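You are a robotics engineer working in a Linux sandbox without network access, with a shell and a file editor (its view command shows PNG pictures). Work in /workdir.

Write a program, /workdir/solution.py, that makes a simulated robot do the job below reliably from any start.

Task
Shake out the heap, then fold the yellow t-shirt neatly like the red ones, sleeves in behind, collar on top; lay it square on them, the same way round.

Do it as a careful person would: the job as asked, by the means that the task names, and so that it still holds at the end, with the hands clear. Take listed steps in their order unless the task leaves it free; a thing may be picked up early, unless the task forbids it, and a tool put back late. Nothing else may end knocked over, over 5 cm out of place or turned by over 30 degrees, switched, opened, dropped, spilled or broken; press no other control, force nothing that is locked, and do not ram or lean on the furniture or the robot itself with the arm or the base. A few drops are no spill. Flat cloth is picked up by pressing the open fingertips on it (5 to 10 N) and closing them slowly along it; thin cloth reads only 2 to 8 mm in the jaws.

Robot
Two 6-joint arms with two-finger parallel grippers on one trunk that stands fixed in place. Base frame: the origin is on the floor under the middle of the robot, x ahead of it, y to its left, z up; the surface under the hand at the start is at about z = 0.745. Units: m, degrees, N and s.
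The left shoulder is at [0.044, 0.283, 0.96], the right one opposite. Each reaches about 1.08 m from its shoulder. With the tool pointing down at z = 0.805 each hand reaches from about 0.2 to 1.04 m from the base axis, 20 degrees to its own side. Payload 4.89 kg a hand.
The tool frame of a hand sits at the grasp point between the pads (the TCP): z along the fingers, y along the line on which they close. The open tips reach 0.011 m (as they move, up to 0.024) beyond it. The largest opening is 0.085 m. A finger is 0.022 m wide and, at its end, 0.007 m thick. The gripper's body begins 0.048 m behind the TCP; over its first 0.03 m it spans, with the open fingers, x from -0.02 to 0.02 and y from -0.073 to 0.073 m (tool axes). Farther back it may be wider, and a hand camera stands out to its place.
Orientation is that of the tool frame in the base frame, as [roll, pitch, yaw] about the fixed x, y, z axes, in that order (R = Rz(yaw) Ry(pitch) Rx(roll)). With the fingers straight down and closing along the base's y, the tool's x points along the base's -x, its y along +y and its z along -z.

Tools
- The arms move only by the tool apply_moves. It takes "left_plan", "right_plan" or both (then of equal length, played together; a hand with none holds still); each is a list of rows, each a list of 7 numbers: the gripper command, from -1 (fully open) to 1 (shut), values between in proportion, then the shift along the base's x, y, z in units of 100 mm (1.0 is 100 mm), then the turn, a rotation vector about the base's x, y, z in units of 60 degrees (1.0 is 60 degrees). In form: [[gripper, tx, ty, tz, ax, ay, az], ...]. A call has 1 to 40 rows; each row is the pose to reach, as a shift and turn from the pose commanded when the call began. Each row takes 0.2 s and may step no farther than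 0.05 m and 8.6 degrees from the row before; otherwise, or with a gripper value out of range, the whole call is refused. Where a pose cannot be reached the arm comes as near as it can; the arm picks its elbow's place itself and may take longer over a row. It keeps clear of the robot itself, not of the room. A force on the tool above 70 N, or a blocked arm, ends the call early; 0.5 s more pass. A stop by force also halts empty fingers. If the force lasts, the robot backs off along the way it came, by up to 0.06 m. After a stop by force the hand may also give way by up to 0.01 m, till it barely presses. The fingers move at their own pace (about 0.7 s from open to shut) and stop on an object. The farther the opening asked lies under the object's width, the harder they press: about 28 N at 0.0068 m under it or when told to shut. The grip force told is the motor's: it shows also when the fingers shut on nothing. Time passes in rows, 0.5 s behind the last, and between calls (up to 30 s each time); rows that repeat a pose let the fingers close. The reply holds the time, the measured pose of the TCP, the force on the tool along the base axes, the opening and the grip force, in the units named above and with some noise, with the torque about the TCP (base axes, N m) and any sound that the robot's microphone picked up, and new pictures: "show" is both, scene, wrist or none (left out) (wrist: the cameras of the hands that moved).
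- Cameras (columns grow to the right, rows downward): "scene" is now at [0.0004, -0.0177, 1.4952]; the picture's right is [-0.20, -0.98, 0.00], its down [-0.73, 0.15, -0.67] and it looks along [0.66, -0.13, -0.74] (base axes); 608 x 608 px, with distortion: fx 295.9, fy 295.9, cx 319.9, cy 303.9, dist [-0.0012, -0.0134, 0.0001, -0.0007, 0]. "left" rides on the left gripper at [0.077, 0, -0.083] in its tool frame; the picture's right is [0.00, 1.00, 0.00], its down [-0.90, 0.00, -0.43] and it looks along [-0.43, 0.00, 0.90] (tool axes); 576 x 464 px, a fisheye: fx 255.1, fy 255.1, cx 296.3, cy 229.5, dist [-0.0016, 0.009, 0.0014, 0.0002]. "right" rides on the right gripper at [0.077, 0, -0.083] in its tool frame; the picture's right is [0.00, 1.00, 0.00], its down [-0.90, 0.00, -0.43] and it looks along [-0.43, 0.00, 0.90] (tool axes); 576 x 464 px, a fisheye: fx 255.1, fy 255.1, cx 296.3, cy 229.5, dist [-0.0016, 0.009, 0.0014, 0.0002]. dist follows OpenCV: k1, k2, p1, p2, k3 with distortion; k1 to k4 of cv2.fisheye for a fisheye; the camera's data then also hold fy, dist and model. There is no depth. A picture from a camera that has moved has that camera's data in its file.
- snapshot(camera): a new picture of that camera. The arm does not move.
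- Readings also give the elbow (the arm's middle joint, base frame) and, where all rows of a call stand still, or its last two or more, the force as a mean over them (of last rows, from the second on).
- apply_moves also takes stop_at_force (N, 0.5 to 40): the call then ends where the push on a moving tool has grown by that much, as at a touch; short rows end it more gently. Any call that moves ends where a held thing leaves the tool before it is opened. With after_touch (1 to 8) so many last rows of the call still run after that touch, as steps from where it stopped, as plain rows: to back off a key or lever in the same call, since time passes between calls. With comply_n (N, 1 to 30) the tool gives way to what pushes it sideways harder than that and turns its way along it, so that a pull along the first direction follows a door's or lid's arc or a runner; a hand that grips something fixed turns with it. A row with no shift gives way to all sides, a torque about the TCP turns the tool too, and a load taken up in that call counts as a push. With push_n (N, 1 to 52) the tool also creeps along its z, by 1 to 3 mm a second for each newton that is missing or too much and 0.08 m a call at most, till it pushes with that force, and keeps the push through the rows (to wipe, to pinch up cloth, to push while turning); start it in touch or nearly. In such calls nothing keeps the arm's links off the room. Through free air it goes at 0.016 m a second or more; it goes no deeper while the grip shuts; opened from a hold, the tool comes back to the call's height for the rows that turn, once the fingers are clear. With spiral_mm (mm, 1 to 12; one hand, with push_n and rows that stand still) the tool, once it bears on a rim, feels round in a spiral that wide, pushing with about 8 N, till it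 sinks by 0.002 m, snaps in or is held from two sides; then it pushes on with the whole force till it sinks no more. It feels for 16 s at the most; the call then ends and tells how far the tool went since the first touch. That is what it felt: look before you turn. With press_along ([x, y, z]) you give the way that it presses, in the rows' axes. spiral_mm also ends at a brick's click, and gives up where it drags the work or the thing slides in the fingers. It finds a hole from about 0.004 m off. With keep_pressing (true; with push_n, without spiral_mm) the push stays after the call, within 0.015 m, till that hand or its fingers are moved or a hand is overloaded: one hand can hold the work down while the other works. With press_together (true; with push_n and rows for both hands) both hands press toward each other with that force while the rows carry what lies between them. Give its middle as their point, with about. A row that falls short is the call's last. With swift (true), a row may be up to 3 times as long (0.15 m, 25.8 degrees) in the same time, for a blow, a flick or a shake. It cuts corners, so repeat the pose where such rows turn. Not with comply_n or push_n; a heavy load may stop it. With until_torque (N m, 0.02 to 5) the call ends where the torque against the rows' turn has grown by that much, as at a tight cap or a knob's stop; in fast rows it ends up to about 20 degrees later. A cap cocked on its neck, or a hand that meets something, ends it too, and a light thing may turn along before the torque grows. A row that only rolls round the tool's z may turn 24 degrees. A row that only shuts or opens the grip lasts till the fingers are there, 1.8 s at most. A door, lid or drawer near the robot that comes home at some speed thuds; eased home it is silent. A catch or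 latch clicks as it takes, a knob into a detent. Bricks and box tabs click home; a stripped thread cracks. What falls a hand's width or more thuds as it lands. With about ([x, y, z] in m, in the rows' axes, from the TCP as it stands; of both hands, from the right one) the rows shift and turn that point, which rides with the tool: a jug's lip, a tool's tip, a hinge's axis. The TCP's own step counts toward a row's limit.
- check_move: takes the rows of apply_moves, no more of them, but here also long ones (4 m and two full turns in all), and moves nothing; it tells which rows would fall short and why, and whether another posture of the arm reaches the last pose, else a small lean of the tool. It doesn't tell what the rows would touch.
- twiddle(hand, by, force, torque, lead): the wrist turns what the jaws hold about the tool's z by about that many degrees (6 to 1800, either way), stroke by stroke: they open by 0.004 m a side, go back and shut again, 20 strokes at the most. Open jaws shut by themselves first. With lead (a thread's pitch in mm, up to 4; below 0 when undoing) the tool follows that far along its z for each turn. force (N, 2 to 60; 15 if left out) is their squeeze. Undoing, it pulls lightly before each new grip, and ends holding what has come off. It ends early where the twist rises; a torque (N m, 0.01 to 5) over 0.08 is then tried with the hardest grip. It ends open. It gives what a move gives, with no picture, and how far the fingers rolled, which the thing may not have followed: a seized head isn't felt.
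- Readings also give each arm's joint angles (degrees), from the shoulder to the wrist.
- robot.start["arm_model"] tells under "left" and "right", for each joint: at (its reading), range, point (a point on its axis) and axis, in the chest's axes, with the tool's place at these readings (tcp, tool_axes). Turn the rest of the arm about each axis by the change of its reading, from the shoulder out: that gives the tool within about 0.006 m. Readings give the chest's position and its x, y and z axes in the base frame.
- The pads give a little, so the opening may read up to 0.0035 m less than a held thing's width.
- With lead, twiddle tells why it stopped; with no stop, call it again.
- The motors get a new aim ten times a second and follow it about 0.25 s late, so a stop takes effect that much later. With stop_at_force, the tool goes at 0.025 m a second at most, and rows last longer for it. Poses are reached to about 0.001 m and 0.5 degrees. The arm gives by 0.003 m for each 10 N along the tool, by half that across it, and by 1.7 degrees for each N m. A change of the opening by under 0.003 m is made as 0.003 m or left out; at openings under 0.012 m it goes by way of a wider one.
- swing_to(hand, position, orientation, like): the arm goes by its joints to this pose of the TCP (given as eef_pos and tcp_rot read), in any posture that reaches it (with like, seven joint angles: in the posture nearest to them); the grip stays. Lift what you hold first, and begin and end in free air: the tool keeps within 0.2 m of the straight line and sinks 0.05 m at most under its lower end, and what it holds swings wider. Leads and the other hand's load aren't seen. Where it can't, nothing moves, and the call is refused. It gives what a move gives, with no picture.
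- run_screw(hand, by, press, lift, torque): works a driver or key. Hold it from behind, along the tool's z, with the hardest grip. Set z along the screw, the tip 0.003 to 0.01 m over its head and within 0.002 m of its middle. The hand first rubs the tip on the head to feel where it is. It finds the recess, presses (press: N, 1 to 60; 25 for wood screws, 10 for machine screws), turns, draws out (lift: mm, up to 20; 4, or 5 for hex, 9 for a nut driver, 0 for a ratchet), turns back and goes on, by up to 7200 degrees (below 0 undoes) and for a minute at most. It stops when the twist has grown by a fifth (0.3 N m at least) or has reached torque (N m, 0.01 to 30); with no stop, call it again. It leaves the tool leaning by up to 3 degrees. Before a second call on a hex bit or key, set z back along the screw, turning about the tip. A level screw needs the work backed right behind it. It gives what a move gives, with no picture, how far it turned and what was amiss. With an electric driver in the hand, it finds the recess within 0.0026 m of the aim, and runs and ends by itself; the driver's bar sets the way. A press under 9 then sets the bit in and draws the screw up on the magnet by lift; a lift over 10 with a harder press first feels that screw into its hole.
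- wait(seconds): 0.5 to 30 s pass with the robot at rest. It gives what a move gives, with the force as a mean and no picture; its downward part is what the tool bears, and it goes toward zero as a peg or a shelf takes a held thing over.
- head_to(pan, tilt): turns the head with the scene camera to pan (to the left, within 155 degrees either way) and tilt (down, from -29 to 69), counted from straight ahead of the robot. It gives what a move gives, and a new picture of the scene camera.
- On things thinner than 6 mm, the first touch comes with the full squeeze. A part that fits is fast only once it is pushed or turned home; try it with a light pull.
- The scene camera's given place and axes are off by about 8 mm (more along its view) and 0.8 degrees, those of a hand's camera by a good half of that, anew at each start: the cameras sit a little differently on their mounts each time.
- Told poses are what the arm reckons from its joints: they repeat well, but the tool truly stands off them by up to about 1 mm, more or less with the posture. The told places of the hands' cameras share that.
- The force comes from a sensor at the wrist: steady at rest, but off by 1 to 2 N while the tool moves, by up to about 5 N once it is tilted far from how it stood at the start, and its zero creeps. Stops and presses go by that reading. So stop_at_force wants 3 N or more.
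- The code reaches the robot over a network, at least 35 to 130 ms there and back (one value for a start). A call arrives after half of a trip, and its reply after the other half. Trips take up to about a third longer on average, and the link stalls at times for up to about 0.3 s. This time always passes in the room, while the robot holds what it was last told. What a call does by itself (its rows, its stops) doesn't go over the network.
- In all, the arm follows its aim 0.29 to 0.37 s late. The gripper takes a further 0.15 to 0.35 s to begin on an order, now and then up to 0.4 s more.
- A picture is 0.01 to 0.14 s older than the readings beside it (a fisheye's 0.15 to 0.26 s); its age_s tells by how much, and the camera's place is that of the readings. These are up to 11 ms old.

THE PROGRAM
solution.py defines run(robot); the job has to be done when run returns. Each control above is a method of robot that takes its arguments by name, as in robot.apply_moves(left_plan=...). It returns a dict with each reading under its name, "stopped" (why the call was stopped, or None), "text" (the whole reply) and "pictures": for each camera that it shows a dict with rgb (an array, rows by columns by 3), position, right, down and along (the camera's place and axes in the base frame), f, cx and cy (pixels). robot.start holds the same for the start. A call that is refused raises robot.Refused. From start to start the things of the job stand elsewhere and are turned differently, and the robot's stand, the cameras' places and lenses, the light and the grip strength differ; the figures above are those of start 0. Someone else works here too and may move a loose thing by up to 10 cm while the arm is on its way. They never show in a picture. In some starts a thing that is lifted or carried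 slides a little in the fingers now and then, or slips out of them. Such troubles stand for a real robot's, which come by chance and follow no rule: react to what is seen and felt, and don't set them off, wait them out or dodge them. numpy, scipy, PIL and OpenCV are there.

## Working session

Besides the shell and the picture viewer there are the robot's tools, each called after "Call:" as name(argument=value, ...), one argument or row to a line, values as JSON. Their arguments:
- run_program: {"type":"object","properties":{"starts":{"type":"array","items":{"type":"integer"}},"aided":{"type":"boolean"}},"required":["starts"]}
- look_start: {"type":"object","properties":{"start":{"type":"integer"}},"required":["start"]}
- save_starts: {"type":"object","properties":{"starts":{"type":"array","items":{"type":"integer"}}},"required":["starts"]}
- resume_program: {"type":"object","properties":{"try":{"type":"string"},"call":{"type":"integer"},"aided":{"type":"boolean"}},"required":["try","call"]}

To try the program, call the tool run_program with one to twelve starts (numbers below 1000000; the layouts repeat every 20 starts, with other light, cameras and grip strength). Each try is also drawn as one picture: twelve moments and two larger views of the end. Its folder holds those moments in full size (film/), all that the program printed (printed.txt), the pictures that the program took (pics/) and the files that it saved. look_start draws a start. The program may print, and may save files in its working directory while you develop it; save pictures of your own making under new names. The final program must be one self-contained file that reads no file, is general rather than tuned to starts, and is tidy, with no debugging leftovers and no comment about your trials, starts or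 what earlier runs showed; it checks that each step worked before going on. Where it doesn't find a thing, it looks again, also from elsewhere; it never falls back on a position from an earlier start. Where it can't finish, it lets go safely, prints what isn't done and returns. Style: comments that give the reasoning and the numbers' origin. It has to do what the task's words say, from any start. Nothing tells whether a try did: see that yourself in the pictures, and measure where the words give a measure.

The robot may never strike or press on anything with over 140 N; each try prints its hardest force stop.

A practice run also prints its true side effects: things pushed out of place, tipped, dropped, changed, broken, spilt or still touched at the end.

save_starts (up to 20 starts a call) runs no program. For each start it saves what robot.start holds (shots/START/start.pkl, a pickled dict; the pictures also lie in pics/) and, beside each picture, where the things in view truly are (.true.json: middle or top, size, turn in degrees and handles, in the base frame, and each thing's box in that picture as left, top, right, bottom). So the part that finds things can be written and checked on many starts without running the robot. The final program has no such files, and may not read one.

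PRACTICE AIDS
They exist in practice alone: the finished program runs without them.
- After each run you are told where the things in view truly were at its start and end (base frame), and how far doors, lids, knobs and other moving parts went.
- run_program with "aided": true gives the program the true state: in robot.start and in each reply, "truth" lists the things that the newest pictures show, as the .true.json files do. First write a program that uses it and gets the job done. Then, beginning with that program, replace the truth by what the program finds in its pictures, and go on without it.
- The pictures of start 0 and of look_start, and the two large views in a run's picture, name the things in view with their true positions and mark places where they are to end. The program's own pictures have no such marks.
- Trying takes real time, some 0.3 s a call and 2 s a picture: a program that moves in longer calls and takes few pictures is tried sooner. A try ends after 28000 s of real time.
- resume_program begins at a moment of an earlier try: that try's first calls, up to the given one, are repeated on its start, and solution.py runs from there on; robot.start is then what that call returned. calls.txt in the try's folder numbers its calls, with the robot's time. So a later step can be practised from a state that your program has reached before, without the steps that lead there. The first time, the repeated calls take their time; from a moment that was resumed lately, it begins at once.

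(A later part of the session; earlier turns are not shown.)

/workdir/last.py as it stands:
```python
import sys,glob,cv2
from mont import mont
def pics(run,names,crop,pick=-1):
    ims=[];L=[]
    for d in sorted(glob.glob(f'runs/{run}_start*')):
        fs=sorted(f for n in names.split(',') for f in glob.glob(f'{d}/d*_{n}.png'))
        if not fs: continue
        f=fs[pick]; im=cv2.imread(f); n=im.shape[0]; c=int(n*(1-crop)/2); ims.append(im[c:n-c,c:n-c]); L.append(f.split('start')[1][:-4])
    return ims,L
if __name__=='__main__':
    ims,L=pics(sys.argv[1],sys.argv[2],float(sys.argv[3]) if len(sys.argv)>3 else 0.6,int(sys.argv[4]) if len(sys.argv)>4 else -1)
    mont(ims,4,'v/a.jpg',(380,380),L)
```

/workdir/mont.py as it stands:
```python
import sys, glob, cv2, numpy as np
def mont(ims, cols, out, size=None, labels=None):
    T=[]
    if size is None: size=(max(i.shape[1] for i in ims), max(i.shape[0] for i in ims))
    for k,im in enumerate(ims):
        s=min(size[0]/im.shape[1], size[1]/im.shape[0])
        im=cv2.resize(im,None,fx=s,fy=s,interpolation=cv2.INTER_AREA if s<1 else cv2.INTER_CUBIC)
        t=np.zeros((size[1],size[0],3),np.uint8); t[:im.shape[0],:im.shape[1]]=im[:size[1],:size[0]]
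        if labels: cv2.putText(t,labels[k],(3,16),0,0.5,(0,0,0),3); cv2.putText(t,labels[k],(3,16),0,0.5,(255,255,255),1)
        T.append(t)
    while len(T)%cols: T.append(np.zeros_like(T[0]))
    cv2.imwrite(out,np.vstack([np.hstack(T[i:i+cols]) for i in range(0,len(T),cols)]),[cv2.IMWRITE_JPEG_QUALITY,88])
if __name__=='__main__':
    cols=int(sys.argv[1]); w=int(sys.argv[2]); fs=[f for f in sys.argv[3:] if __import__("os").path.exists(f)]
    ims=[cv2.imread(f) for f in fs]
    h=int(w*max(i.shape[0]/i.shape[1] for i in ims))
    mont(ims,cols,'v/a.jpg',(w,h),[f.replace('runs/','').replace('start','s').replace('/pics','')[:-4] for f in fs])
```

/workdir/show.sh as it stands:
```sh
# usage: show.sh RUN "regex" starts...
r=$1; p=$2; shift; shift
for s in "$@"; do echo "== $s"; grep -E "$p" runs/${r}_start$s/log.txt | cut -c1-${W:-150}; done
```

Call:
run_program(
  starts=[20,21,22,23,24,35,55,75,36,37,29,49],
  aided=true,
)

```text
start 20: the program ran to its end; ended at 217 s after 80 calls; force stops 0; side effects: none; picture: runs/029_start20/film.png
truly, at the start (base frame, m): yellow t-shirt middle [0.667, -0.001, 0.777], its own corners (two of the hem, then the upper outer ends) [[0.635, 0.05, 0.746], [0.692, 0.011, 0.746], [0.681, -0.107, 0.748], [0.639, -0.036, 0.746]], the middle of its top edge [0.639, -0.023, 0.804], 18% lying open; folded red t-shirt middle [0.543, -0.503, 0.776], turned -98.0 degrees; folded red t-shirt middle [0.553, -0.507, 0.755], turned -100.0 degrees
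truly, at the end (base frame, m): yellow t-shirt middle [0.548, -0.496, 0.797], its own corners (two of the hem, then the upper outer ends) [[0.671, -0.441, 0.796], [0.663, -0.576, 0.795], [0.57, -0.539, 0.791], [0.581, -0.403, 0.794]], the middle of its top edge [0.655, -0.505, 0.793], 32% lying open; folded red t-shirt middle [0.543, -0.503, 0.776], turned -98.0 degrees; folded red t-shirt middle [0.553, -0.507, 0.755], turned -100.0 degrees
truly, parts that move: white mailer left inner wall turns from 90 (shut) to 0 (open) degrees: 0 at the start, 0 to 0 on the way, 0 at the end
The yellow shirt lies folded on the pile.

start 21: the program ran to its end; ended at 213 s after 79 calls; force stops 0; side effects: none; picture: runs/029_start21/film.png
truly, at the start (base frame, m): yellow t-shirt middle [0.79, 0.119, 0.777], its own corners (two of the hem, then the upper outer ends) [[0.768, 0.176, 0.746], [0.817, 0.126, 0.746], [0.784, 0.012, 0.749], [0.756, 0.09, 0.746]], the middle of its top edge [0.758, 0.103, 0.804], 18% lying open
truly, at the end (base frame, m): yellow t-shirt middle [0.675, -0.441, 0.799], its own corners (two of the hem, then the upper outer ends) [[0.824, -0.385, 0.798], [0.763, -0.5, 0.803], [0.689, -0.472, 0.799], [0.674, -0.383, 0.793]], the middle of its top edge [0.783, -0.452, 0.794], 29% lying open; folded red t-shirt middle [0.676, -0.451, 0.776], turned -103.0 degrees; folded red t-shirt middle [0.685, -0.453, 0.755], turned -105.0 degrees
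truly, parts that move: white mailer left inner wall turns from 90 (shut) to 0 (open) degrees: 0 at the start, 0 to 0 on the way, 0 at the end
The yellow shirt lies folded on the pile.

start 22: the program ran to its end; ended at 214 s after 78 calls; force stops 0; side effects: none; picture: runs/029_start22/film.png
truly, at the start (base frame, m): yellow t-shirt middle [0.743, -0.103, 0.777], its own corners (two of the hem, then the upper outer ends) [[0.712, -0.05, 0.746], [0.768, -0.091, 0.746], [0.753, -0.209, 0.749], [0.713, -0.137, 0.746]], the middle of its top edge [0.713, -0.123, 0.804], 18% lying open; folded red t-shirt middle [0.665, -0.529, 0.776], turned -116.0 degrees; folded red t-shirt middle [0.675, -0.525, 0.755], turned -118.0 degrees
truly, at the end (base frame, m): yellow t-shirt middle [0.657, -0.511, 0.797], its own corners (two of the hem, then the upper outer ends) [[0.81, -0.5, 0.801], [0.75, -0.588, 0.796], [0.65, -0.578, 0.795], [0.702, -0.484, 0.791]], the middle of its top edge [0.754, -0.543, 0.792], 30% lying open; folded red t-shirt middle [0.665, -0.529, 0.776], turned -116.0 degrees; folded red t-shirt middle [0.675, -0.525, 0.755], turned -118.0 degrees
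truly, parts that move: white mailer left inner wall turns from 90 (shut) to 0 (open) degrees: 0 at the start, 0 to 0 on the way, 0 at the end
The yellow shirt lies folded on the pile.

start 23: the program ran to its end; ended at 217 s after 80 calls; force stops 0; side effects: none; picture: runs/029_start23/film.png
truly, at the start (base frame, m): yellow t-shirt middle [0.736, -0.113, 0.777], its own corners (two of the hem, then the upper outer ends) [[0.697, -0.067, 0.746], [0.759, -0.098, 0.746], [0.766, -0.216, 0.749], [0.713, -0.152, 0.746]], the middle of its top edge [0.711, -0.139, 0.804], 18% lying open; switch base leaflet middle [1.029, 0.312, 1.213], turned -90.0 degrees; folded red t-shirt middle [0.628, -0.582, 0.776], turned -62.0 degrees; folded red t-shirt middle [0.635, -0.573, 0.755], turned -64.0 degrees
truly, at the end (base frame, m): yellow t-shirt middle [0.625, -0.566, 0.799], its own corners (two of the hem, then the upper outer ends) [[0.709, -0.472, 0.789], [0.742, -0.573, 0.803], [0.661, -0.593, 0.799], [0.617, -0.527, 0.8]], the middle of its top edge [0.722, -0.51, 0.797], 29% lying open; folded red t-shirt middle [0.628, -0.582, 0.776], turned -62.0 degrees; folded red t-shirt middle [0.635, -0.573, 0.755], turned -64.0 degrees
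truly, parts that move: white mailer left inner wall turns from 90 (shut) to 0 (open) degrees: 0 at the start, 0 to 0 on the way, 0 at the end
The yellow shirt lies folded on the pile.

start 24: the program ran to its end; ended at 218 s after 80 calls; force stops 0; side effects: none; picture: runs/029_start24/film.png
truly, at the start (base frame, m): yellow t-shirt middle [0.601, -0.05, 0.777], its own corners (two of the hem, then the upper outer ends) [[0.591, 0.01, 0.746], [0.628, -0.048, 0.746], [0.574, -0.153, 0.748], [0.561, -0.072, 0.746]], the middle of its top edge [0.566, -0.059, 0.804], 18% lying open; switch base leaflet middle [0.879, 0.362, 1.213], turned -90.0 degrees
truly, at the end (base frame, m): yellow t-shirt middle [0.477, -0.563, 0.799], its own corners (two of the hem, then the upper outer ends) [[0.622, -0.56, 0.795], [0.555, -0.631, 0.798], [0.518, -0.597, 0.793], [0.503, -0.534, 0.791]], the middle of its top edge [0.58, -0.597, 0.793], 28% lying open; folded red t-shirt middle [0.479, -0.57, 0.776], turned -114.0 degrees; folded red t-shirt middle [0.489, -0.566, 0.755], turned -117.0 degrees
truly, parts that move: white mailer left inner wall turns from 90 (shut) to 0 (open) degrees: 0 at the start, 0 to 0 on the way, 0 at the end
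The yellow shirt lies folded on the pile.

start 35: the program ran to its end; ended at 247 s after 92 calls; force stops 0; side effects: none; picture: runs/029_start35/film.png
truly, at the start (base frame, m): yellow t-shirt middle [0.744, -0.054, 0.777], its own corners (two of the hem, then the upper outer ends) [[0.708, -0.004, 0.746], [0.767, -0.041, 0.746], [0.763, -0.159, 0.749], [0.717, -0.091, 0.746]], the middle of its top edge [0.716, -0.077, 0.804], 18% lying open
truly, at the end (base frame, m): yellow t-shirt middle [0.66, -0.603, 0.797], its own corners (two of the hem, then the upper outer ends) [[0.801, -0.584, 0.799], [0.749, -0.682, 0.801], [0.662, -0.673, 0.798], [0.711, -0.529, 0.794]], the middle of its top edge [0.756, -0.636, 0.792], 29% lying open; folded red t-shirt middle [0.688, -0.626, 0.776], turned -104.0 degrees; folded red t-shirt middle [0.697, -0.62, 0.755], turned -107.0 degrees
truly, parts that move: white mailer left inner wall turns from 90 (shut) to 0 (open) degrees: 0 at the start, 0 to 0 on the way, 0 at the end
The yellow shirt lies folded on the pile.

start 55: the program ran to its end; ended at 282 s after 118 calls; force stops 0; side effects: none; picture: runs/029_start55/film.png
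truly, at the start (base frame, m): yellow t-shirt middle [0.744, -0.054, 0.777], its own corners (two of the hem, then the upper outer ends) [[0.708, -0.004, 0.746], [0.767, -0.041, 0.746], [0.763, -0.159, 0.749], [0.717, -0.091, 0.746]], the middle of its top edge [0.716, -0.077, 0.804], 18% lying open
truly, at the end (base frame, m): yellow t-shirt middle [0.678, -0.606, 0.797], its own corners (two of the hem, then the upper outer ends) [[0.818, -0.518, 0.768], [0.772, -0.663, 0.801], [0.687, -0.653, 0.798], [0.687, -0.564, 0.791]], the middle of its top edge [0.787, -0.637, 0.793], 29% lying open; folded red t-shirt middle [0.685, -0.618, 0.776], turned -104.0 degrees; folded red t-shirt middle [0.695, -0.619, 0.755], turned -107.0 degrees
truly, parts that move: white mailer left inner wall turns from 90 (shut) to 0 (open) degrees: 0 at the start, 0 to 0 on the way, 0 at the end
Setback in square_up: the pinch has not taken all the layers
The yellow shirt lies folded on the pile.

start 75: the program ran to its end; ended at 230 s after 92 calls; force stops 0; side effects: none; picture: runs/029_start75/film.png
truly, at the start (base frame, m): yellow t-shirt middle [0.744, -0.054, 0.777], its own corners (two of the hem, then the upper outer ends) [[0.708, -0.004, 0.746], [0.767, -0.04, 0.746], [0.763, -0.159, 0.749], [0.717, -0.09, 0.746]], the middle of its top edge [0.716, -0.077, 0.804], 18% lying open; folded red t-shirt middle [0.688, -0.618, 0.776], turned -105.0 degrees; folded red t-shirt middle [0.697, -0.62, 0.755], turned -107.0 degrees
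truly, at the end (base frame, m): yellow t-shirt middle [0.67, -0.587, 0.795], its own corners (two of the hem, then the upper outer ends) [[0.801, -0.509, 0.76], [0.753, -0.622, 0.796], [0.705, -0.634, 0.795], [0.685, -0.468, 0.755]], the middle of its top edge [0.77, -0.639, 0.806], 29% lying open; folded red t-shirt middle [0.687, -0.619, 0.776], turned -104.0 degrees; folded red t-shirt middle [0.697, -0.62, 0.755], turned -106.0 degrees
truly, parts that move: white mailer left inner wall turns from 90 (shut) to 0 (open) degrees: 0 at the start, 0 to 0 on the way, 0 at the end
The yellow shirt lies folded on the pile.

start 36: the program ran to its end; ended at 246 s after 95 calls; force stops 0; side effects: none; picture: runs/029_start36/film.png
truly, at the start (base frame, m): yellow t-shirt middle [0.75, 0.051, 0.777], its own corners (two of the hem, then the upper outer ends) [[0.695, 0.077, 0.746], [0.764, 0.075, 0.746], [0.819, -0.03, 0.749], [0.745, 0.006, 0.746]], the middle of its top edge [0.738, 0.018, 0.804], 18% lying open; switch base leaflet middle [0.648, 0.524, 1.213], turned -45.0 degrees
truly, at the end (base frame, m): yellow t-shirt middle [0.92, -0.319, 0.79], its own corners (two of the hem, then the upper outer ends) [[0.932, -0.186, 0.774], [1.051, -0.271, 0.799], [0.944, -0.323, 0.794], [0.86, -0.302, 0.773]], the middle of its top edge [0.964, -0.211, 0.791], 29% lying open; folded red t-shirt middle [0.968, -0.348, 0.776], turned -26.0 degrees
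truly, parts that move: white mailer left wall top turns from 90 (shut) to 0 (open) degrees: 0 at the start, 0 to 0 on the way, 0 at the end; white mailer left inner wall turns from 90 (shut) to 0 (open) degrees: 0 at the start, 0 to 0 on the way, 0 at the end
Setback in square_up: the cloth lies out of reach
Setback in square_up: the cloth lies out of reach
Not done: square_up

start 37: the program ran to its end; ended at 304 s after 117 calls; force stops 0; side effects: child tee is still touched; picture: runs/029_start37/film.png
truly, at the start (base frame, m): yellow t-shirt middle [0.747, -0.134, 0.777], its own corners (two of the hem, then the upper outer ends) [[0.738, -0.074, 0.746], [0.774, -0.133, 0.746], [0.717, -0.237, 0.748], [0.706, -0.155, 0.746]], the middle of its top edge [0.712, -0.142, 0.804], 18% lying open; switch base leaflet middle [1.029, 0.262, 1.213], turned -90.0 degrees
truly, at the end (base frame, m): yellow t-shirt middle [0.659, -0.184, 0.751], its own corners (two of the hem, then the upper outer ends) [[0.872, -0.03, 0.747], [0.9, -0.274, 0.761], [0.516, -0.289, 0.765], [0.597, -0.006, 0.746]], the middle of its top edge [0.442, -0.211, 0.747], 71% lying open; green shorts middle [1.051, -0.136, 0.776], its own corners (two of the hem, then the upper outer ends) [[1.088, -0.167, 0.746], [1.125, -0.07, 0.747], [0.934, -0.07, 0.747], [1.009, -0.189, 0.747]], the middle of its top edge [0.95, -0.222, 0.746], 22% lying open; folded red t-shirt middle [0.648, -0.627, 0.755], turned -94.0 degrees; folded red t-shirt middle [0.639, -0.628, 0.776], turned -92.0 degrees
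truly, parts that move: white mailer left inner wall turns from 90 (shut) to 0 (open) degrees: 0 at the start, 0 to 0 on the way, 0 at the end
Setback in shake_out: an arm fell short of its pose
cut short

start 29: the program ran to its end; ended at 213 s after 79 calls; force stops 0; side effects: none; picture: runs/029_start29/film.png
truly, at the start (base frame, m): yellow t-shirt middle [0.771, -0.343, 0.777], its own corners (two of the hem, then the upper outer ends) [[0.77, -0.282, 0.746], [0.799, -0.345, 0.746], [0.729, -0.441, 0.749], [0.729, -0.358, 0.746]], the middle of its top edge [0.735, -0.347, 0.804], 18% lying open
truly, at the end (base frame, m): yellow t-shirt middle [0.711, -0.363, 0.758], its own corners (two of the hem, then the upper outer ends) [[0.871, -0.318, 0.762], [0.84, -0.401, 0.761], [0.689, -0.421, 0.765], [0.678, -0.271, 0.769]], the middle of its top edge [0.799, -0.359, 0.752], 32% lying open; folded red t-shirt middle [0.703, -0.851, 0.776], turned -62.0 degrees; folded red t-shirt middle [0.709, -0.842, 0.755], turned -64.0 degrees
truly, parts that move: white mailer left inner wall turns from 90 (shut) to 0 (open) degrees: 0 at the start, 0 to 0 on the way, 0 at the end
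Setback in fold_in_half: the cloth is not where it was
Setback in fold_in_half: an edge of the shirt is missing
Not done: fold_in_half, carry, square_up

start 49: the program ran to its end; ended at 216 s after 86 calls; force stops 0; side effects: none; picture: runs/029_start49/film.png
truly, at the start (base frame, m): yellow t-shirt middle [0.771, -0.343, 0.777], its own corners (two of the hem, then the upper outer ends) [[0.77, -0.282, 0.746], [0.799, -0.345, 0.746], [0.729, -0.441, 0.749], [0.729, -0.358, 0.746]], the middle of its top edge [0.735, -0.347, 0.804], 18% lying open; folded red t-shirt middle [0.703, -0.851, 0.776], turned -62.0 degrees; folded red t-shirt middle [0.709, -0.842, 0.755], turned -64.0 degrees
truly, at the end (base frame, m): yellow t-shirt middle [0.731, -0.377, 0.759], its own corners (two of the hem, then the upper outer ends) [[0.881, -0.346, 0.771], [0.867, -0.421, 0.764], [0.711, -0.417, 0.75], [0.683, -0.316, 0.754]], the middle of its top edge [0.733, -0.371, 0.777], 32% lying open; folded red t-shirt middle [0.703, -0.851, 0.776], turned -62.0 degrees; folded red t-shirt middle [0.709, -0.842, 0.755], turned -64.0 degrees
truly, parts that move: white mailer left inner wall turns from 90 (shut) to 0 (open) degrees: 0 at the start, 0 to 0 on the way, 0 at the end
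Setback in fold_in_half: the cloth is not where it was
Setback in fold_in_half: an edge of the shirt is missing
Not done: fold_in_half, carry, square_up
```

```bash
cd /workdir; W=140 sh show.sh 029 "^packet|landing|off|SETB|hitch|  tow" 20 21 22 23 24 35 55 75 36 37; python3 - <<'E'
from last import *
a,la=pics('029','stack',0.42,0); b,lb=pics('029','carry',0.42,0)
mont(b+[b[0]*0]*(9-len(b))+a,9,'v/a.jpg',(215,215),lb+['']*(9-len(b))+la)
E
```

```text
== 20
packet [0.739, -0.091] 11.854 [0.223, 0.237] out 0.007 fill 0.975 print [-0.002, -0.05]
  landing [0.0, 0.0] 0.0 slant 20.0
packet [0.549, -0.5] 4.181 [0.255, 0.237] out 0.008 fill 0.94 print [0.004, -0.056]
  off 0.037 [0.006, 0.003]
== 21
packet [0.83, 0.018] 16.868 [0.22, 0.243] out 0.006 fill 0.975 print [0.009, -0.049]
  landing [0.0, 0.0] 0.0 slant 30.0
packet [0.682, -0.44] 1.15 [0.235, 0.237] out 0.009 fill 0.959 print [-0.007, -0.057]
  off 0.027 [0.014, 0.003]
== 22
packet [0.772, -0.129] 31.233 [0.211, 0.233] out 0.004 fill 0.988 print [-0.002, -0.055]
  landing [0.005, -0.009] -0.0 slant 30.0
packet [0.661, -0.513] 2.016 [0.223, 0.236] out 0.009 fill 0.955 print [-0.002, -0.066]
  off 0.024 [0.011, -0.007]
== 23
packet [0.797, -0.141] -30.772 [0.208, 0.242] out 0.007 fill 0.968 print [0.01, -0.048]
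  landing [0.005, -0.0] -2.478 slant 20.0
packet [0.628, -0.562] -1.963 [0.235, 0.237] out 0.01 fill 0.923 print [-0.004, -0.057]
  off 0.03 [0.013, 0.005]
== 24
packet [0.624, -0.086] 30.729 [0.202, 0.231] out 0.006 fill 0.971 print [0.005, -0.046]
  landing [0.0, 0.0] 0.0 slant 30.0
packet [0.486, -0.559] -0.791 [0.22, 0.232] out 0.007 fill 0.947 print [-0.007, -0.06]
  off 0.019 [0.009, 0.002]
== 35
packet [0.815, -0.144] 17.566 [0.209, 0.235] out 0.002 fill 1.0 print [0.002, -0.056]
  landing [0.041, -0.044] 0.0 slant 30.0
packet [0.663, -0.56] 7.819 [0.188, 0.233] out 0.006 fill 0.958 print [0.01, -0.072]
  off 0.076 [0.049, -0.037]
  hitch 0.006
  tow [-0.054, 0.03] -7.819 0.016 0.035 [-0.003, -0.056]
packet [0.668, -0.608] 0.019 [0.22, 0.236] out 0.004 fill 0.957 print [-0.001, -0.068]
  off 0.022 [0.005, -0.018]
== 55
packet [0.84, -0.127] 16.814 [0.216, 0.246] out 0.014 fill 0.945 print [0.002, -0.05]
  landing [0.02, -0.022] -0.0 slant 40.0
packet [0.656, -0.581] 6.594 [0.22, 0.225] out 0.007 fill 0.959 print [0.004, -0.055]
  off 0.056 [0.026, -0.038]
  hitch 0.003
SETBACK square_up Setback('the pinch has not taken all the layers')
packet [0.655, -0.58] 6.692 [0.218, 0.226] out 0.006 fill 0.964 print [0.004, -0.054]
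  off 0.058 [0.027, -0.039]
  hitch 0.004
  tow [-0.031, 0.036] -6.692 -0.011 -0.001 [0.024, -0.027]
packet [0.682, -0.588] 1.987 [0.213, 0.235] out 0.007 fill 0.942 print [0.003, -0.051]
  off 0.031 [0.026, -0.009]
  hitch 0.007
  tow [-0.027, 0.009] -1.987 0.008 0.035 [0.001, -0.017]
packet [0.681, -0.604] 0.018 [0.231, 0.23] out 0.01 fill 0.943 print [-0.001, -0.047]
  off 0.02 [0.011, -0.004]
== 75
packet [0.831, -0.146] 13.824 [0.207, 0.238] out 0.007 fill 0.975 print [0.007, -0.049]
  landing [0.01, -0.011] -1.644 slant 48.0
packet [0.674, -0.58] 6.961 [0.211, 0.228] out 0.007 fill 0.949 print [0.004, -0.055]
  off 0.051 [0.036, -0.023]
  hitch 0.005
  tow [-0.039, 0.018] -6.961 0.012 0.035 [-0.005, -0.03]
packet [0.676, -0.6] 0.254 [0.24, 0.221] out 0.011 fill 0.92 print [-0.007, -0.049]
  off 0.031 [0.014, -0.014]
== 36
packet [0.863, 0.012] -14.776 [0.233, 0.235] out 0.006 fill 0.949 print [0.007, -0.043]
  landing [0.049, 0.012] -4.836 slant 10.0
packet [0.933, -0.326] -1.317 [0.226, 0.225] out 0.007 fill 0.962 print [0.028, -0.046]
  off 0.048 [0.04, 0.008]
SETBACK square_up Setback('the cloth lies out of reach')
packet [0.933, -0.325] -1.24 [0.226, 0.226] out 0.007 fill 0.96 print [0.028, -0.046]
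  off 0.048 [0.04, 0.009]
SETBACK square_up Setback('the cloth lies out of reach')
== 37
SETBACK shake_out Setback('an arm fell short of its pose')
```

View /workdir/v/a.jpg

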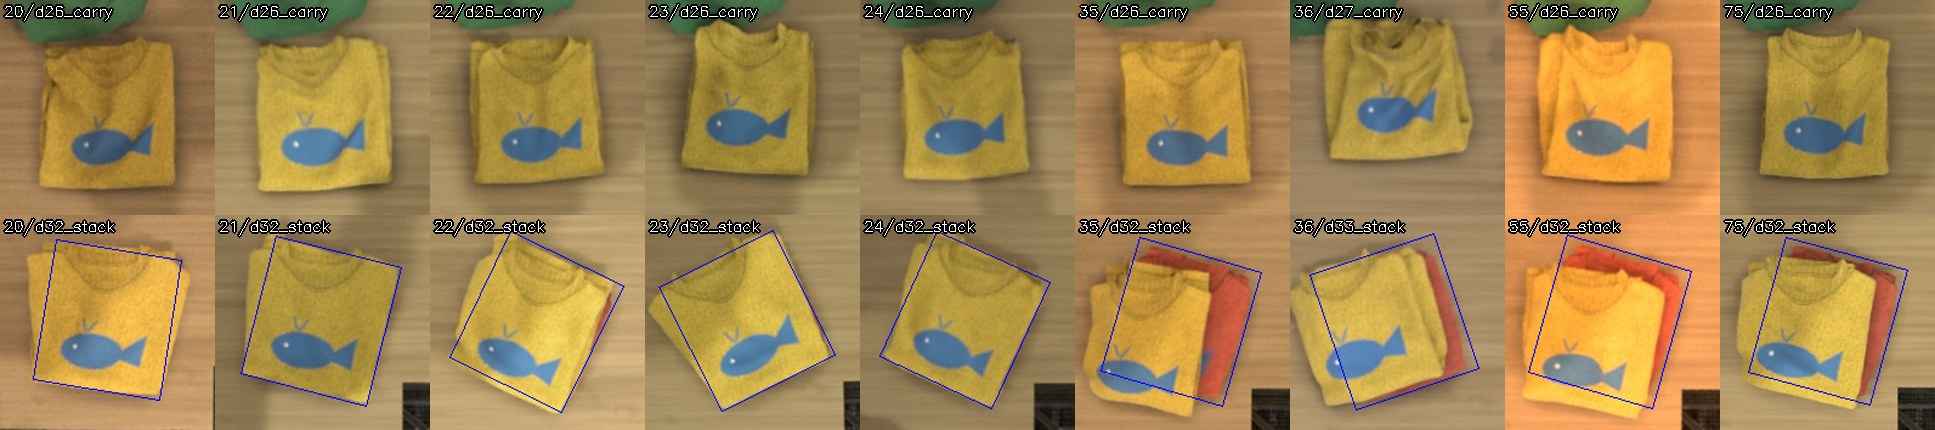

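```bash
cd /workdir && python3 - <<'E'
from last import *
import numpy as np
ims=[];L=[]
for s in (20,21,22,23,24,75):
    for n in ('hang','drape'):
        f=glob.glob(f'runs/029_start{s}/d*_{n}.png')[0]; im=cv2.imread(f)
        l=np.log(im.astype(np.float32)+4); m=(l[...,0]-l[...,1]<-0.75)&(abs(l[...,2]-l[...,1]-.17)<.15)&(l[...,1]>4.3)
        ys,xs=np.nonzero(m); cy,cx=(int(np.median(ys)),int(np.median(xs))) if len(ys) else (300,300)
        im=cv2.copyMakeBorder(im,90,90,90,90,0); ims.append(im[cy:cy+180,cx:cx+180]); L.append(f'{s} {n}')
mont(ims[::2]+ims[1::2],6,'v/a.jpg',(320,320),L[::2]+L[1::2])
E
```

```text
(no output)
```

View /workdir/v/a.jpg

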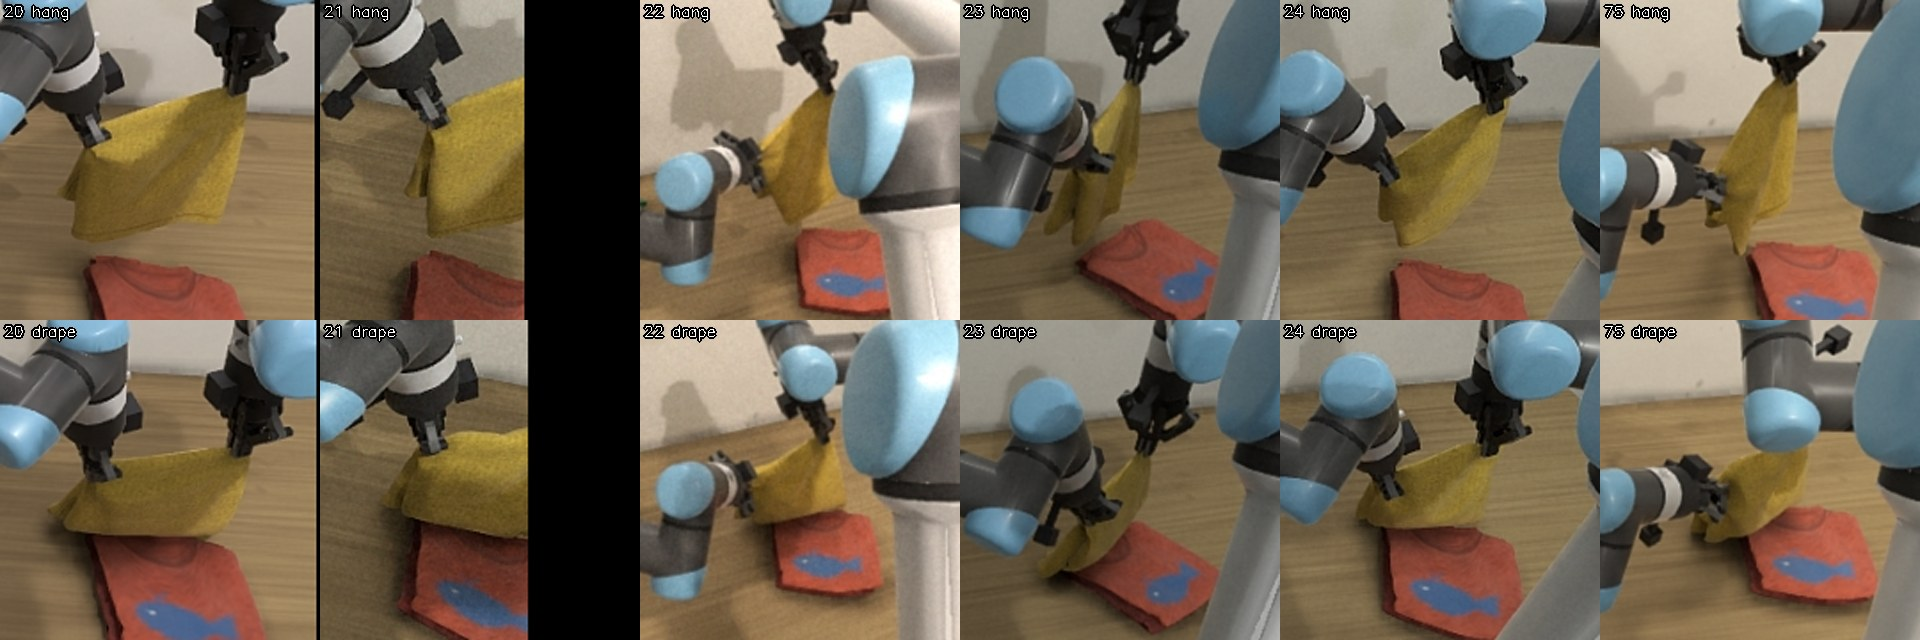

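```bash
cd /workdir && W=200 sh show.sh 029 "^flat|^refit|^strip|choice|strain|side|pull|SETB|STEP" 36 | tail -32; W=200 sh show.sh 029 "^flat|^refit|^strip|side|pull|SETB" 29 49; grep -B6 -A3 SHORT runs/029_start37/log.txt | cut -c1-330 | head -30; python3 mont.py 6 310 runs/029_start36/d*_{fold_right_side,fold_left_side,fold_in_half,carry}.png runs/029_start29/d*_{fold_right_side,fold_left_side,fold_in_half,aimfail}.png runs/029_start49/d*_{fold_in_half,aimfail}.png
```

```text
  choice 4.57 2.446 ['left', 'right'] {'lspan': (1.8, 1), 'ltop': (0.7, 1), 'lshelf': (0.6, 6)} skew -0.8
  choice 0.404 0.135 ['right'] {} skew 0.0
TRUTH fold_right_side open 0.82 top 0.779 [[0.811, 0.198, 0.749], [0.933, 0.025, 0.77], [0.742, -0.282, 0.753], [0.525, -0.045, 0.746]] [0.562, -0.23, 0.747] box [[0.748, -0.338, 0.754], [0.974, 0.01,
  side 1 0.032 0.097
  side 1 0.38 0.215
  choice 0.003 0.0 ['right'] {} skew 0.0
TRUTH fold_right_side open 0.73 top 0.779 [[0.811, 0.198, 0.749], [0.924, 0.027, 0.776], [0.671, -0.22, 0.763], [0.526, -0.045, 0.746]] [0.567, -0.232, 0.747] box [[0.634, -0.299, 0.749], [0.977, 0.00
  side 1 0.027 0.102
  side 1 0.38 0.113
refit [0.933, 0.076] [-0.752, -0.659] [0.294, 0.496]
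STEP fold_left_side 154.6
TRUTH fold_left_side open 0.73 top 0.779 [[0.811, 0.198, 0.749], [0.924, 0.027, 0.776], [0.671, -0.22, 0.763], [0.526, -0.045, 0.746]] [0.567, -0.232, 0.747] box [[0.634, -0.299, 0.749], [0.977, 0.007
  side -1 0.02 0.177
  side -1 0.38 0.231
  choice 0.338 0.115 ['left', 'right'] {} skew 0.0
TRUTH fold_left_side open 0.52 top 0.788 [[0.893, 0.101, 0.767], [0.927, 0.031, 0.771], [0.703, -0.228, 0.764], [0.627, -0.181, 0.762]] [0.594, -0.259, 0.758] box [[0.541, -0.205, 0.749], [0.654, -0.3
  side -1 0.024 0.109
  side -1 0.38 0.069
STEP fold_in_half 176.4
strip [0.927, 0.073] [-0.703, -0.711] [0.209, 0.494] [0.208, 0.222, 0.228, 0.22, 0.21, 0.198, 0.188, 0.176] 0.116
  choice 0.245 0.055 ['left', 'right'] {} skew 0.0
  pull 0
STEP carry 196.9
  choice 1.349 0.766 ['left', 'right'] {'lshelf': (0.4, 0), 'lspan': (0.6, 9)} skew 0.0
   strain 0.898 4 {'lspan': (0.7, 2)}
   strain 1.045 3 {'lspan': (1.0, 0)}
STEP square_up 230.6
  choice 18.177 9.053 ['right'] {'rspan': (9.1, 0)} skew 0.0
SETBACK square_up Setback('the cloth lies out of reach')
STEP square_up 239.4
  choice 18.393 9.162 ['right'] {'rspan': (9.2, 0)} skew 0.0
SETBACK square_up Setback('the cloth lies out of reach')
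== 29
flat [0.927, -0.364] [-1.0, 0.009] [0.353, 0.491] 0.173
STEP fold_right_side 118.4
TRUTH fold_right_side open 0.94 top 0.772 [[0.933, -0.196, 0.747], [0.921, -0.532, 0.747], [0.585, -0.546, 0.746], [0.566, -0.195, 0.746]] [0.455, -0.359, 0.747] box [[0.523, -0.158, 0.738], [0.512, -
  side 1 0.02 0.178
  side 1 0.38 0.214
TRUTH fold_right_side open 0.84 top 0.774 [[0.943, -0.211, 0.747], [0.912, -0.412, 0.761], [0.596, -0.544, 0.746], [0.577, -0.196, 0.746]] [0.462, -0.358, 0.747] box [[0.52, -0.553, 0.754], [0.927, -0
  side 1 0.02 0.106
  side 1 0.38 0.212
TRUTH fold_right_side open 0.74 top 0.78 [[0.943, -0.211, 0.747], [0.908, -0.408, 0.76], [0.578, -0.404, 0.754], [0.578, -0.196, 0.746]] [0.464, -0.36, 0.747] box [[0.473, -0.462, 0.755], [0.927, -0.4
  side 1 0.02 0.104
  side 1 0.38 0.11
refit [0.936, -0.374] [-1.0, 0.016] [0.286, 0.486]
STEP fold_left_side 157.4
TRUTH fold_left_side open 0.74 top 0.78 [[0.943, -0.211, 0.747], [0.908, -0.408, 0.76], [0.578, -0.404, 0.754], [0.578, -0.196, 0.746]] [0.464, -0.36, 0.747] box [[0.473, -0.462, 0.755], [0.927, -0.46
  side -1 0.019 0.17
  side -1 0.38 0.212
TRUTH fold_left_side open 0.55 top 0.782 [[0.939, -0.314, 0.762], [0.909, -0.397, 0.759], [0.581, -0.392, 0.754], [0.579, -0.289, 0.759]] [0.466, -0.348, 0.747] box [[0.475, -0.449, 0.755], [0.929, -0
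  side -1 0.019 0.108
  side -1 0.38 0.112
strip [0.932, -0.37] [-0.999, 0.034] [0.214, 0.487] [0.197, 0.215, 0.224, 0.223, 0.217, 0.209, 0.205, 0.203] 0.113
  pull 0.1
SETBACK fold_in_half Setback('the cloth is not where it was')
SETBACK fold_in_half Setback('an edge of the shirt is missing')
== 49
flat [0.922, -0.376] [-1.0, 0.012] [0.359, 0.498] 0.179
STEP fold_right_side 112.0
TRUTH fold_right_side open 0.93 top 0.775 [[0.917, -0.218, 0.75], [0.913, -0.548, 0.747], [0.576, -0.544, 0.746], [0.546, -0.169, 0.674]] [0.441, -0.367, 0.747] box [[0.499, -0.173, 0.743], [0.487, -0
  side 1 0.041 0.179
  side 1 0.38 0.212
TRUTH fold_right_side open 0.84 top 0.78 [[0.927, -0.23, 0.749], [0.908, -0.435, 0.763], [0.584, -0.542, 0.746], [0.558, -0.168, 0.677]] [0.447, -0.367, 0.747] box [[0.487, -0.529, 0.755], [0.917, -0.
  side 1 0.037 0.123
  side 1 0.38 0.198
TRUTH fold_right_side open 0.78 top 0.774 [[0.927, -0.23, 0.749], [0.905, -0.434, 0.763], [0.54, -0.414, 0.767], [0.558, -0.168, 0.677]] [0.447, -0.368, 0.747] box [[0.454, -0.473, 0.753], [0.916, -0.
  side 1 0.035 0.123
  side 1 0.38 0.122
refit [0.931, -0.382] [-1.0, -0.004] [0.303, 0.501]
STEP fold_left_side 149.4
TRUTH fold_left_side open 0.78 top 0.774 [[0.927, -0.23, 0.749], [0.905, -0.434, 0.763], [0.54, -0.414, 0.767], [0.558, -0.168, 0.677]] [0.447, -0.368, 0.747] box [[0.454, -0.473, 0.753], [0.916, -0.4
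  side -1 0.039 0.172
  side -1 0.38 0.213
TRUTH fold_left_side open 0.56 top 0.781 [[0.917, -0.339, 0.774], [0.902, -0.422, 0.763], [0.539, -0.413, 0.768], [0.549, -0.273, 0.77]] [0.447, -0.352, 0.747] box [[0.451, -0.457, 0.753], [0.914, -0.
  side -1 0.052 0.096
  side -1 0.38 0.125
strip [0.924, -0.391] [-0.999, 0.046] [0.226, 0.501] [0.2, 0.216, 0.229, 0.237, 0.24, 0.23, 0.224, 0.208] 0.123
strip [0.961, -0.395] [-0.999, 0.055] [0.228, 0.498] [0.204, 0.224, 0.231, 0.239, 0.24, 0.23, 0.222, 0.206] 0.123
  pull 0.1
SETBACK fold_in_half Setback('the cloth is not where it was')
SETBACK fold_in_half Setback('an edge of the shirt is missing')
   mv50 t=134.6 r=938 4 ('l', [0.6878, -0.1652, 0.8435], [0, 0], [0.2, 0.2, 0.8], 0.0359)   RED [0.639, -0.628]
  aim [0.003, 0.001]
   mv51 t=135.7 r=948 2 ('l', [0.6914, -0.1644, 0.7987], [0, 0], [0.5, -0.3, 0.8], 0.0359)   RED [0.639, -0.628]
   mv52 t=137.6 r=966 2 ('l', [0.6913, -0.1645, 0.7717], [0, 0], [-0.2, -0.2, 5.8], 0.0365)   RED [0.639, -0.628]
   mv53 t=139.1 r=981 1 ('l', [0.6914, -0.1651, 0.7727], [0, 0], [-0.5, -0.7, 7.7], 0.0024)   RED [0.639, -0.628]
   mv54 t=142.3 r=1006 12 ('l', [0.6736, -0.0712, 1.1682], [6, -6], [0.0, -0.8, -0.6], 0.0024) ('r', [0.6749, -0.3245, 1.1678], [0, 0], [-0.1, -0.3, -1.3], 0.0043)  
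   mv55 t=144.8 r=1022 3 ('l', [0.6731, -0.0369, 1.1683], [5, -6], [-0.6, -3.4, 0.1], 0.0024) ('r', [0.6755, -0.3593, 1.1682], [0, 0], [-0.8, 2.4, -1.0], 0.0043) stopped in row 2 (right hand): the force on the tool changed by as much as was asked; the commanded pose now lies on the row's line, as far along as the tool got SHORT
   mv56 t=145.7 r=1029 1 ('l', [0.6727, -0.0431, 1.1684], [5, -6], [0.0, -1.3, -0.2], 0.0024) ('r', [0.6749, -0.3529, 1.168], [0, 0], [-0.3, 0.1, -0.2], 0.0043)  
gap 0.306
   mv57 t=148.2 r=1049 9 ('l', [0.6724, -0.0433, 1.1683], [5, -6], [-0.1, -1.7, -0.3], 0.0024) ('r', [0.6749, -0.3524, 1.1685], [0, 0], [-0.8, 0.8, -0.9], 0.0043)  
--
   mv60 t=156.9 r=1112 14 ('l', [0.645, -0.0983, 1.0533], [0, 0], [0.4, 0.1, 0.4], 0.0853)   RED [0.639, -0.628]
TRUTH left open 0.32 top 0.831 [[0.542, -0.055, 0.756], [0.529, -0.32, 0.812], [0.698, -0.452, 0.752], [0.658, -0.275, 0.783]] [0.664, -0.337, 0.772] box [[0.491, -0.089, 0.754], [0.503, -0.402, 0.783], [0.698, -0.452, 0.752], [0.542, -0.055, 0.756]]
  choice 1.817 0.738 ['left'] {'lspan': (0.7, 0)} skew 0.0
   strain 0.92 4 {}
   mv61 t=159.7 r=1130 9 ('l', [0.6598, -0.2906, 0.8432], [11, -11], [-0.8, -1.1, -0.5], 0.0451)   RED [0.639, -0.628]
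  aim [0.006, 0.008]
   mv62 t=161.1 r=1138 4 ('l', [0.6596, -0.2921, 0.8212], [19, 2], [-0.2, -1.0, 0.6], 0.0451)  SHORT RED [0.639, -0.628]
clock: 161.1
left_eef_pos: [0.6596, -0.2921, 0.8212]
left_tcp_rot: [-172.6, 18.1, -152.3]
```

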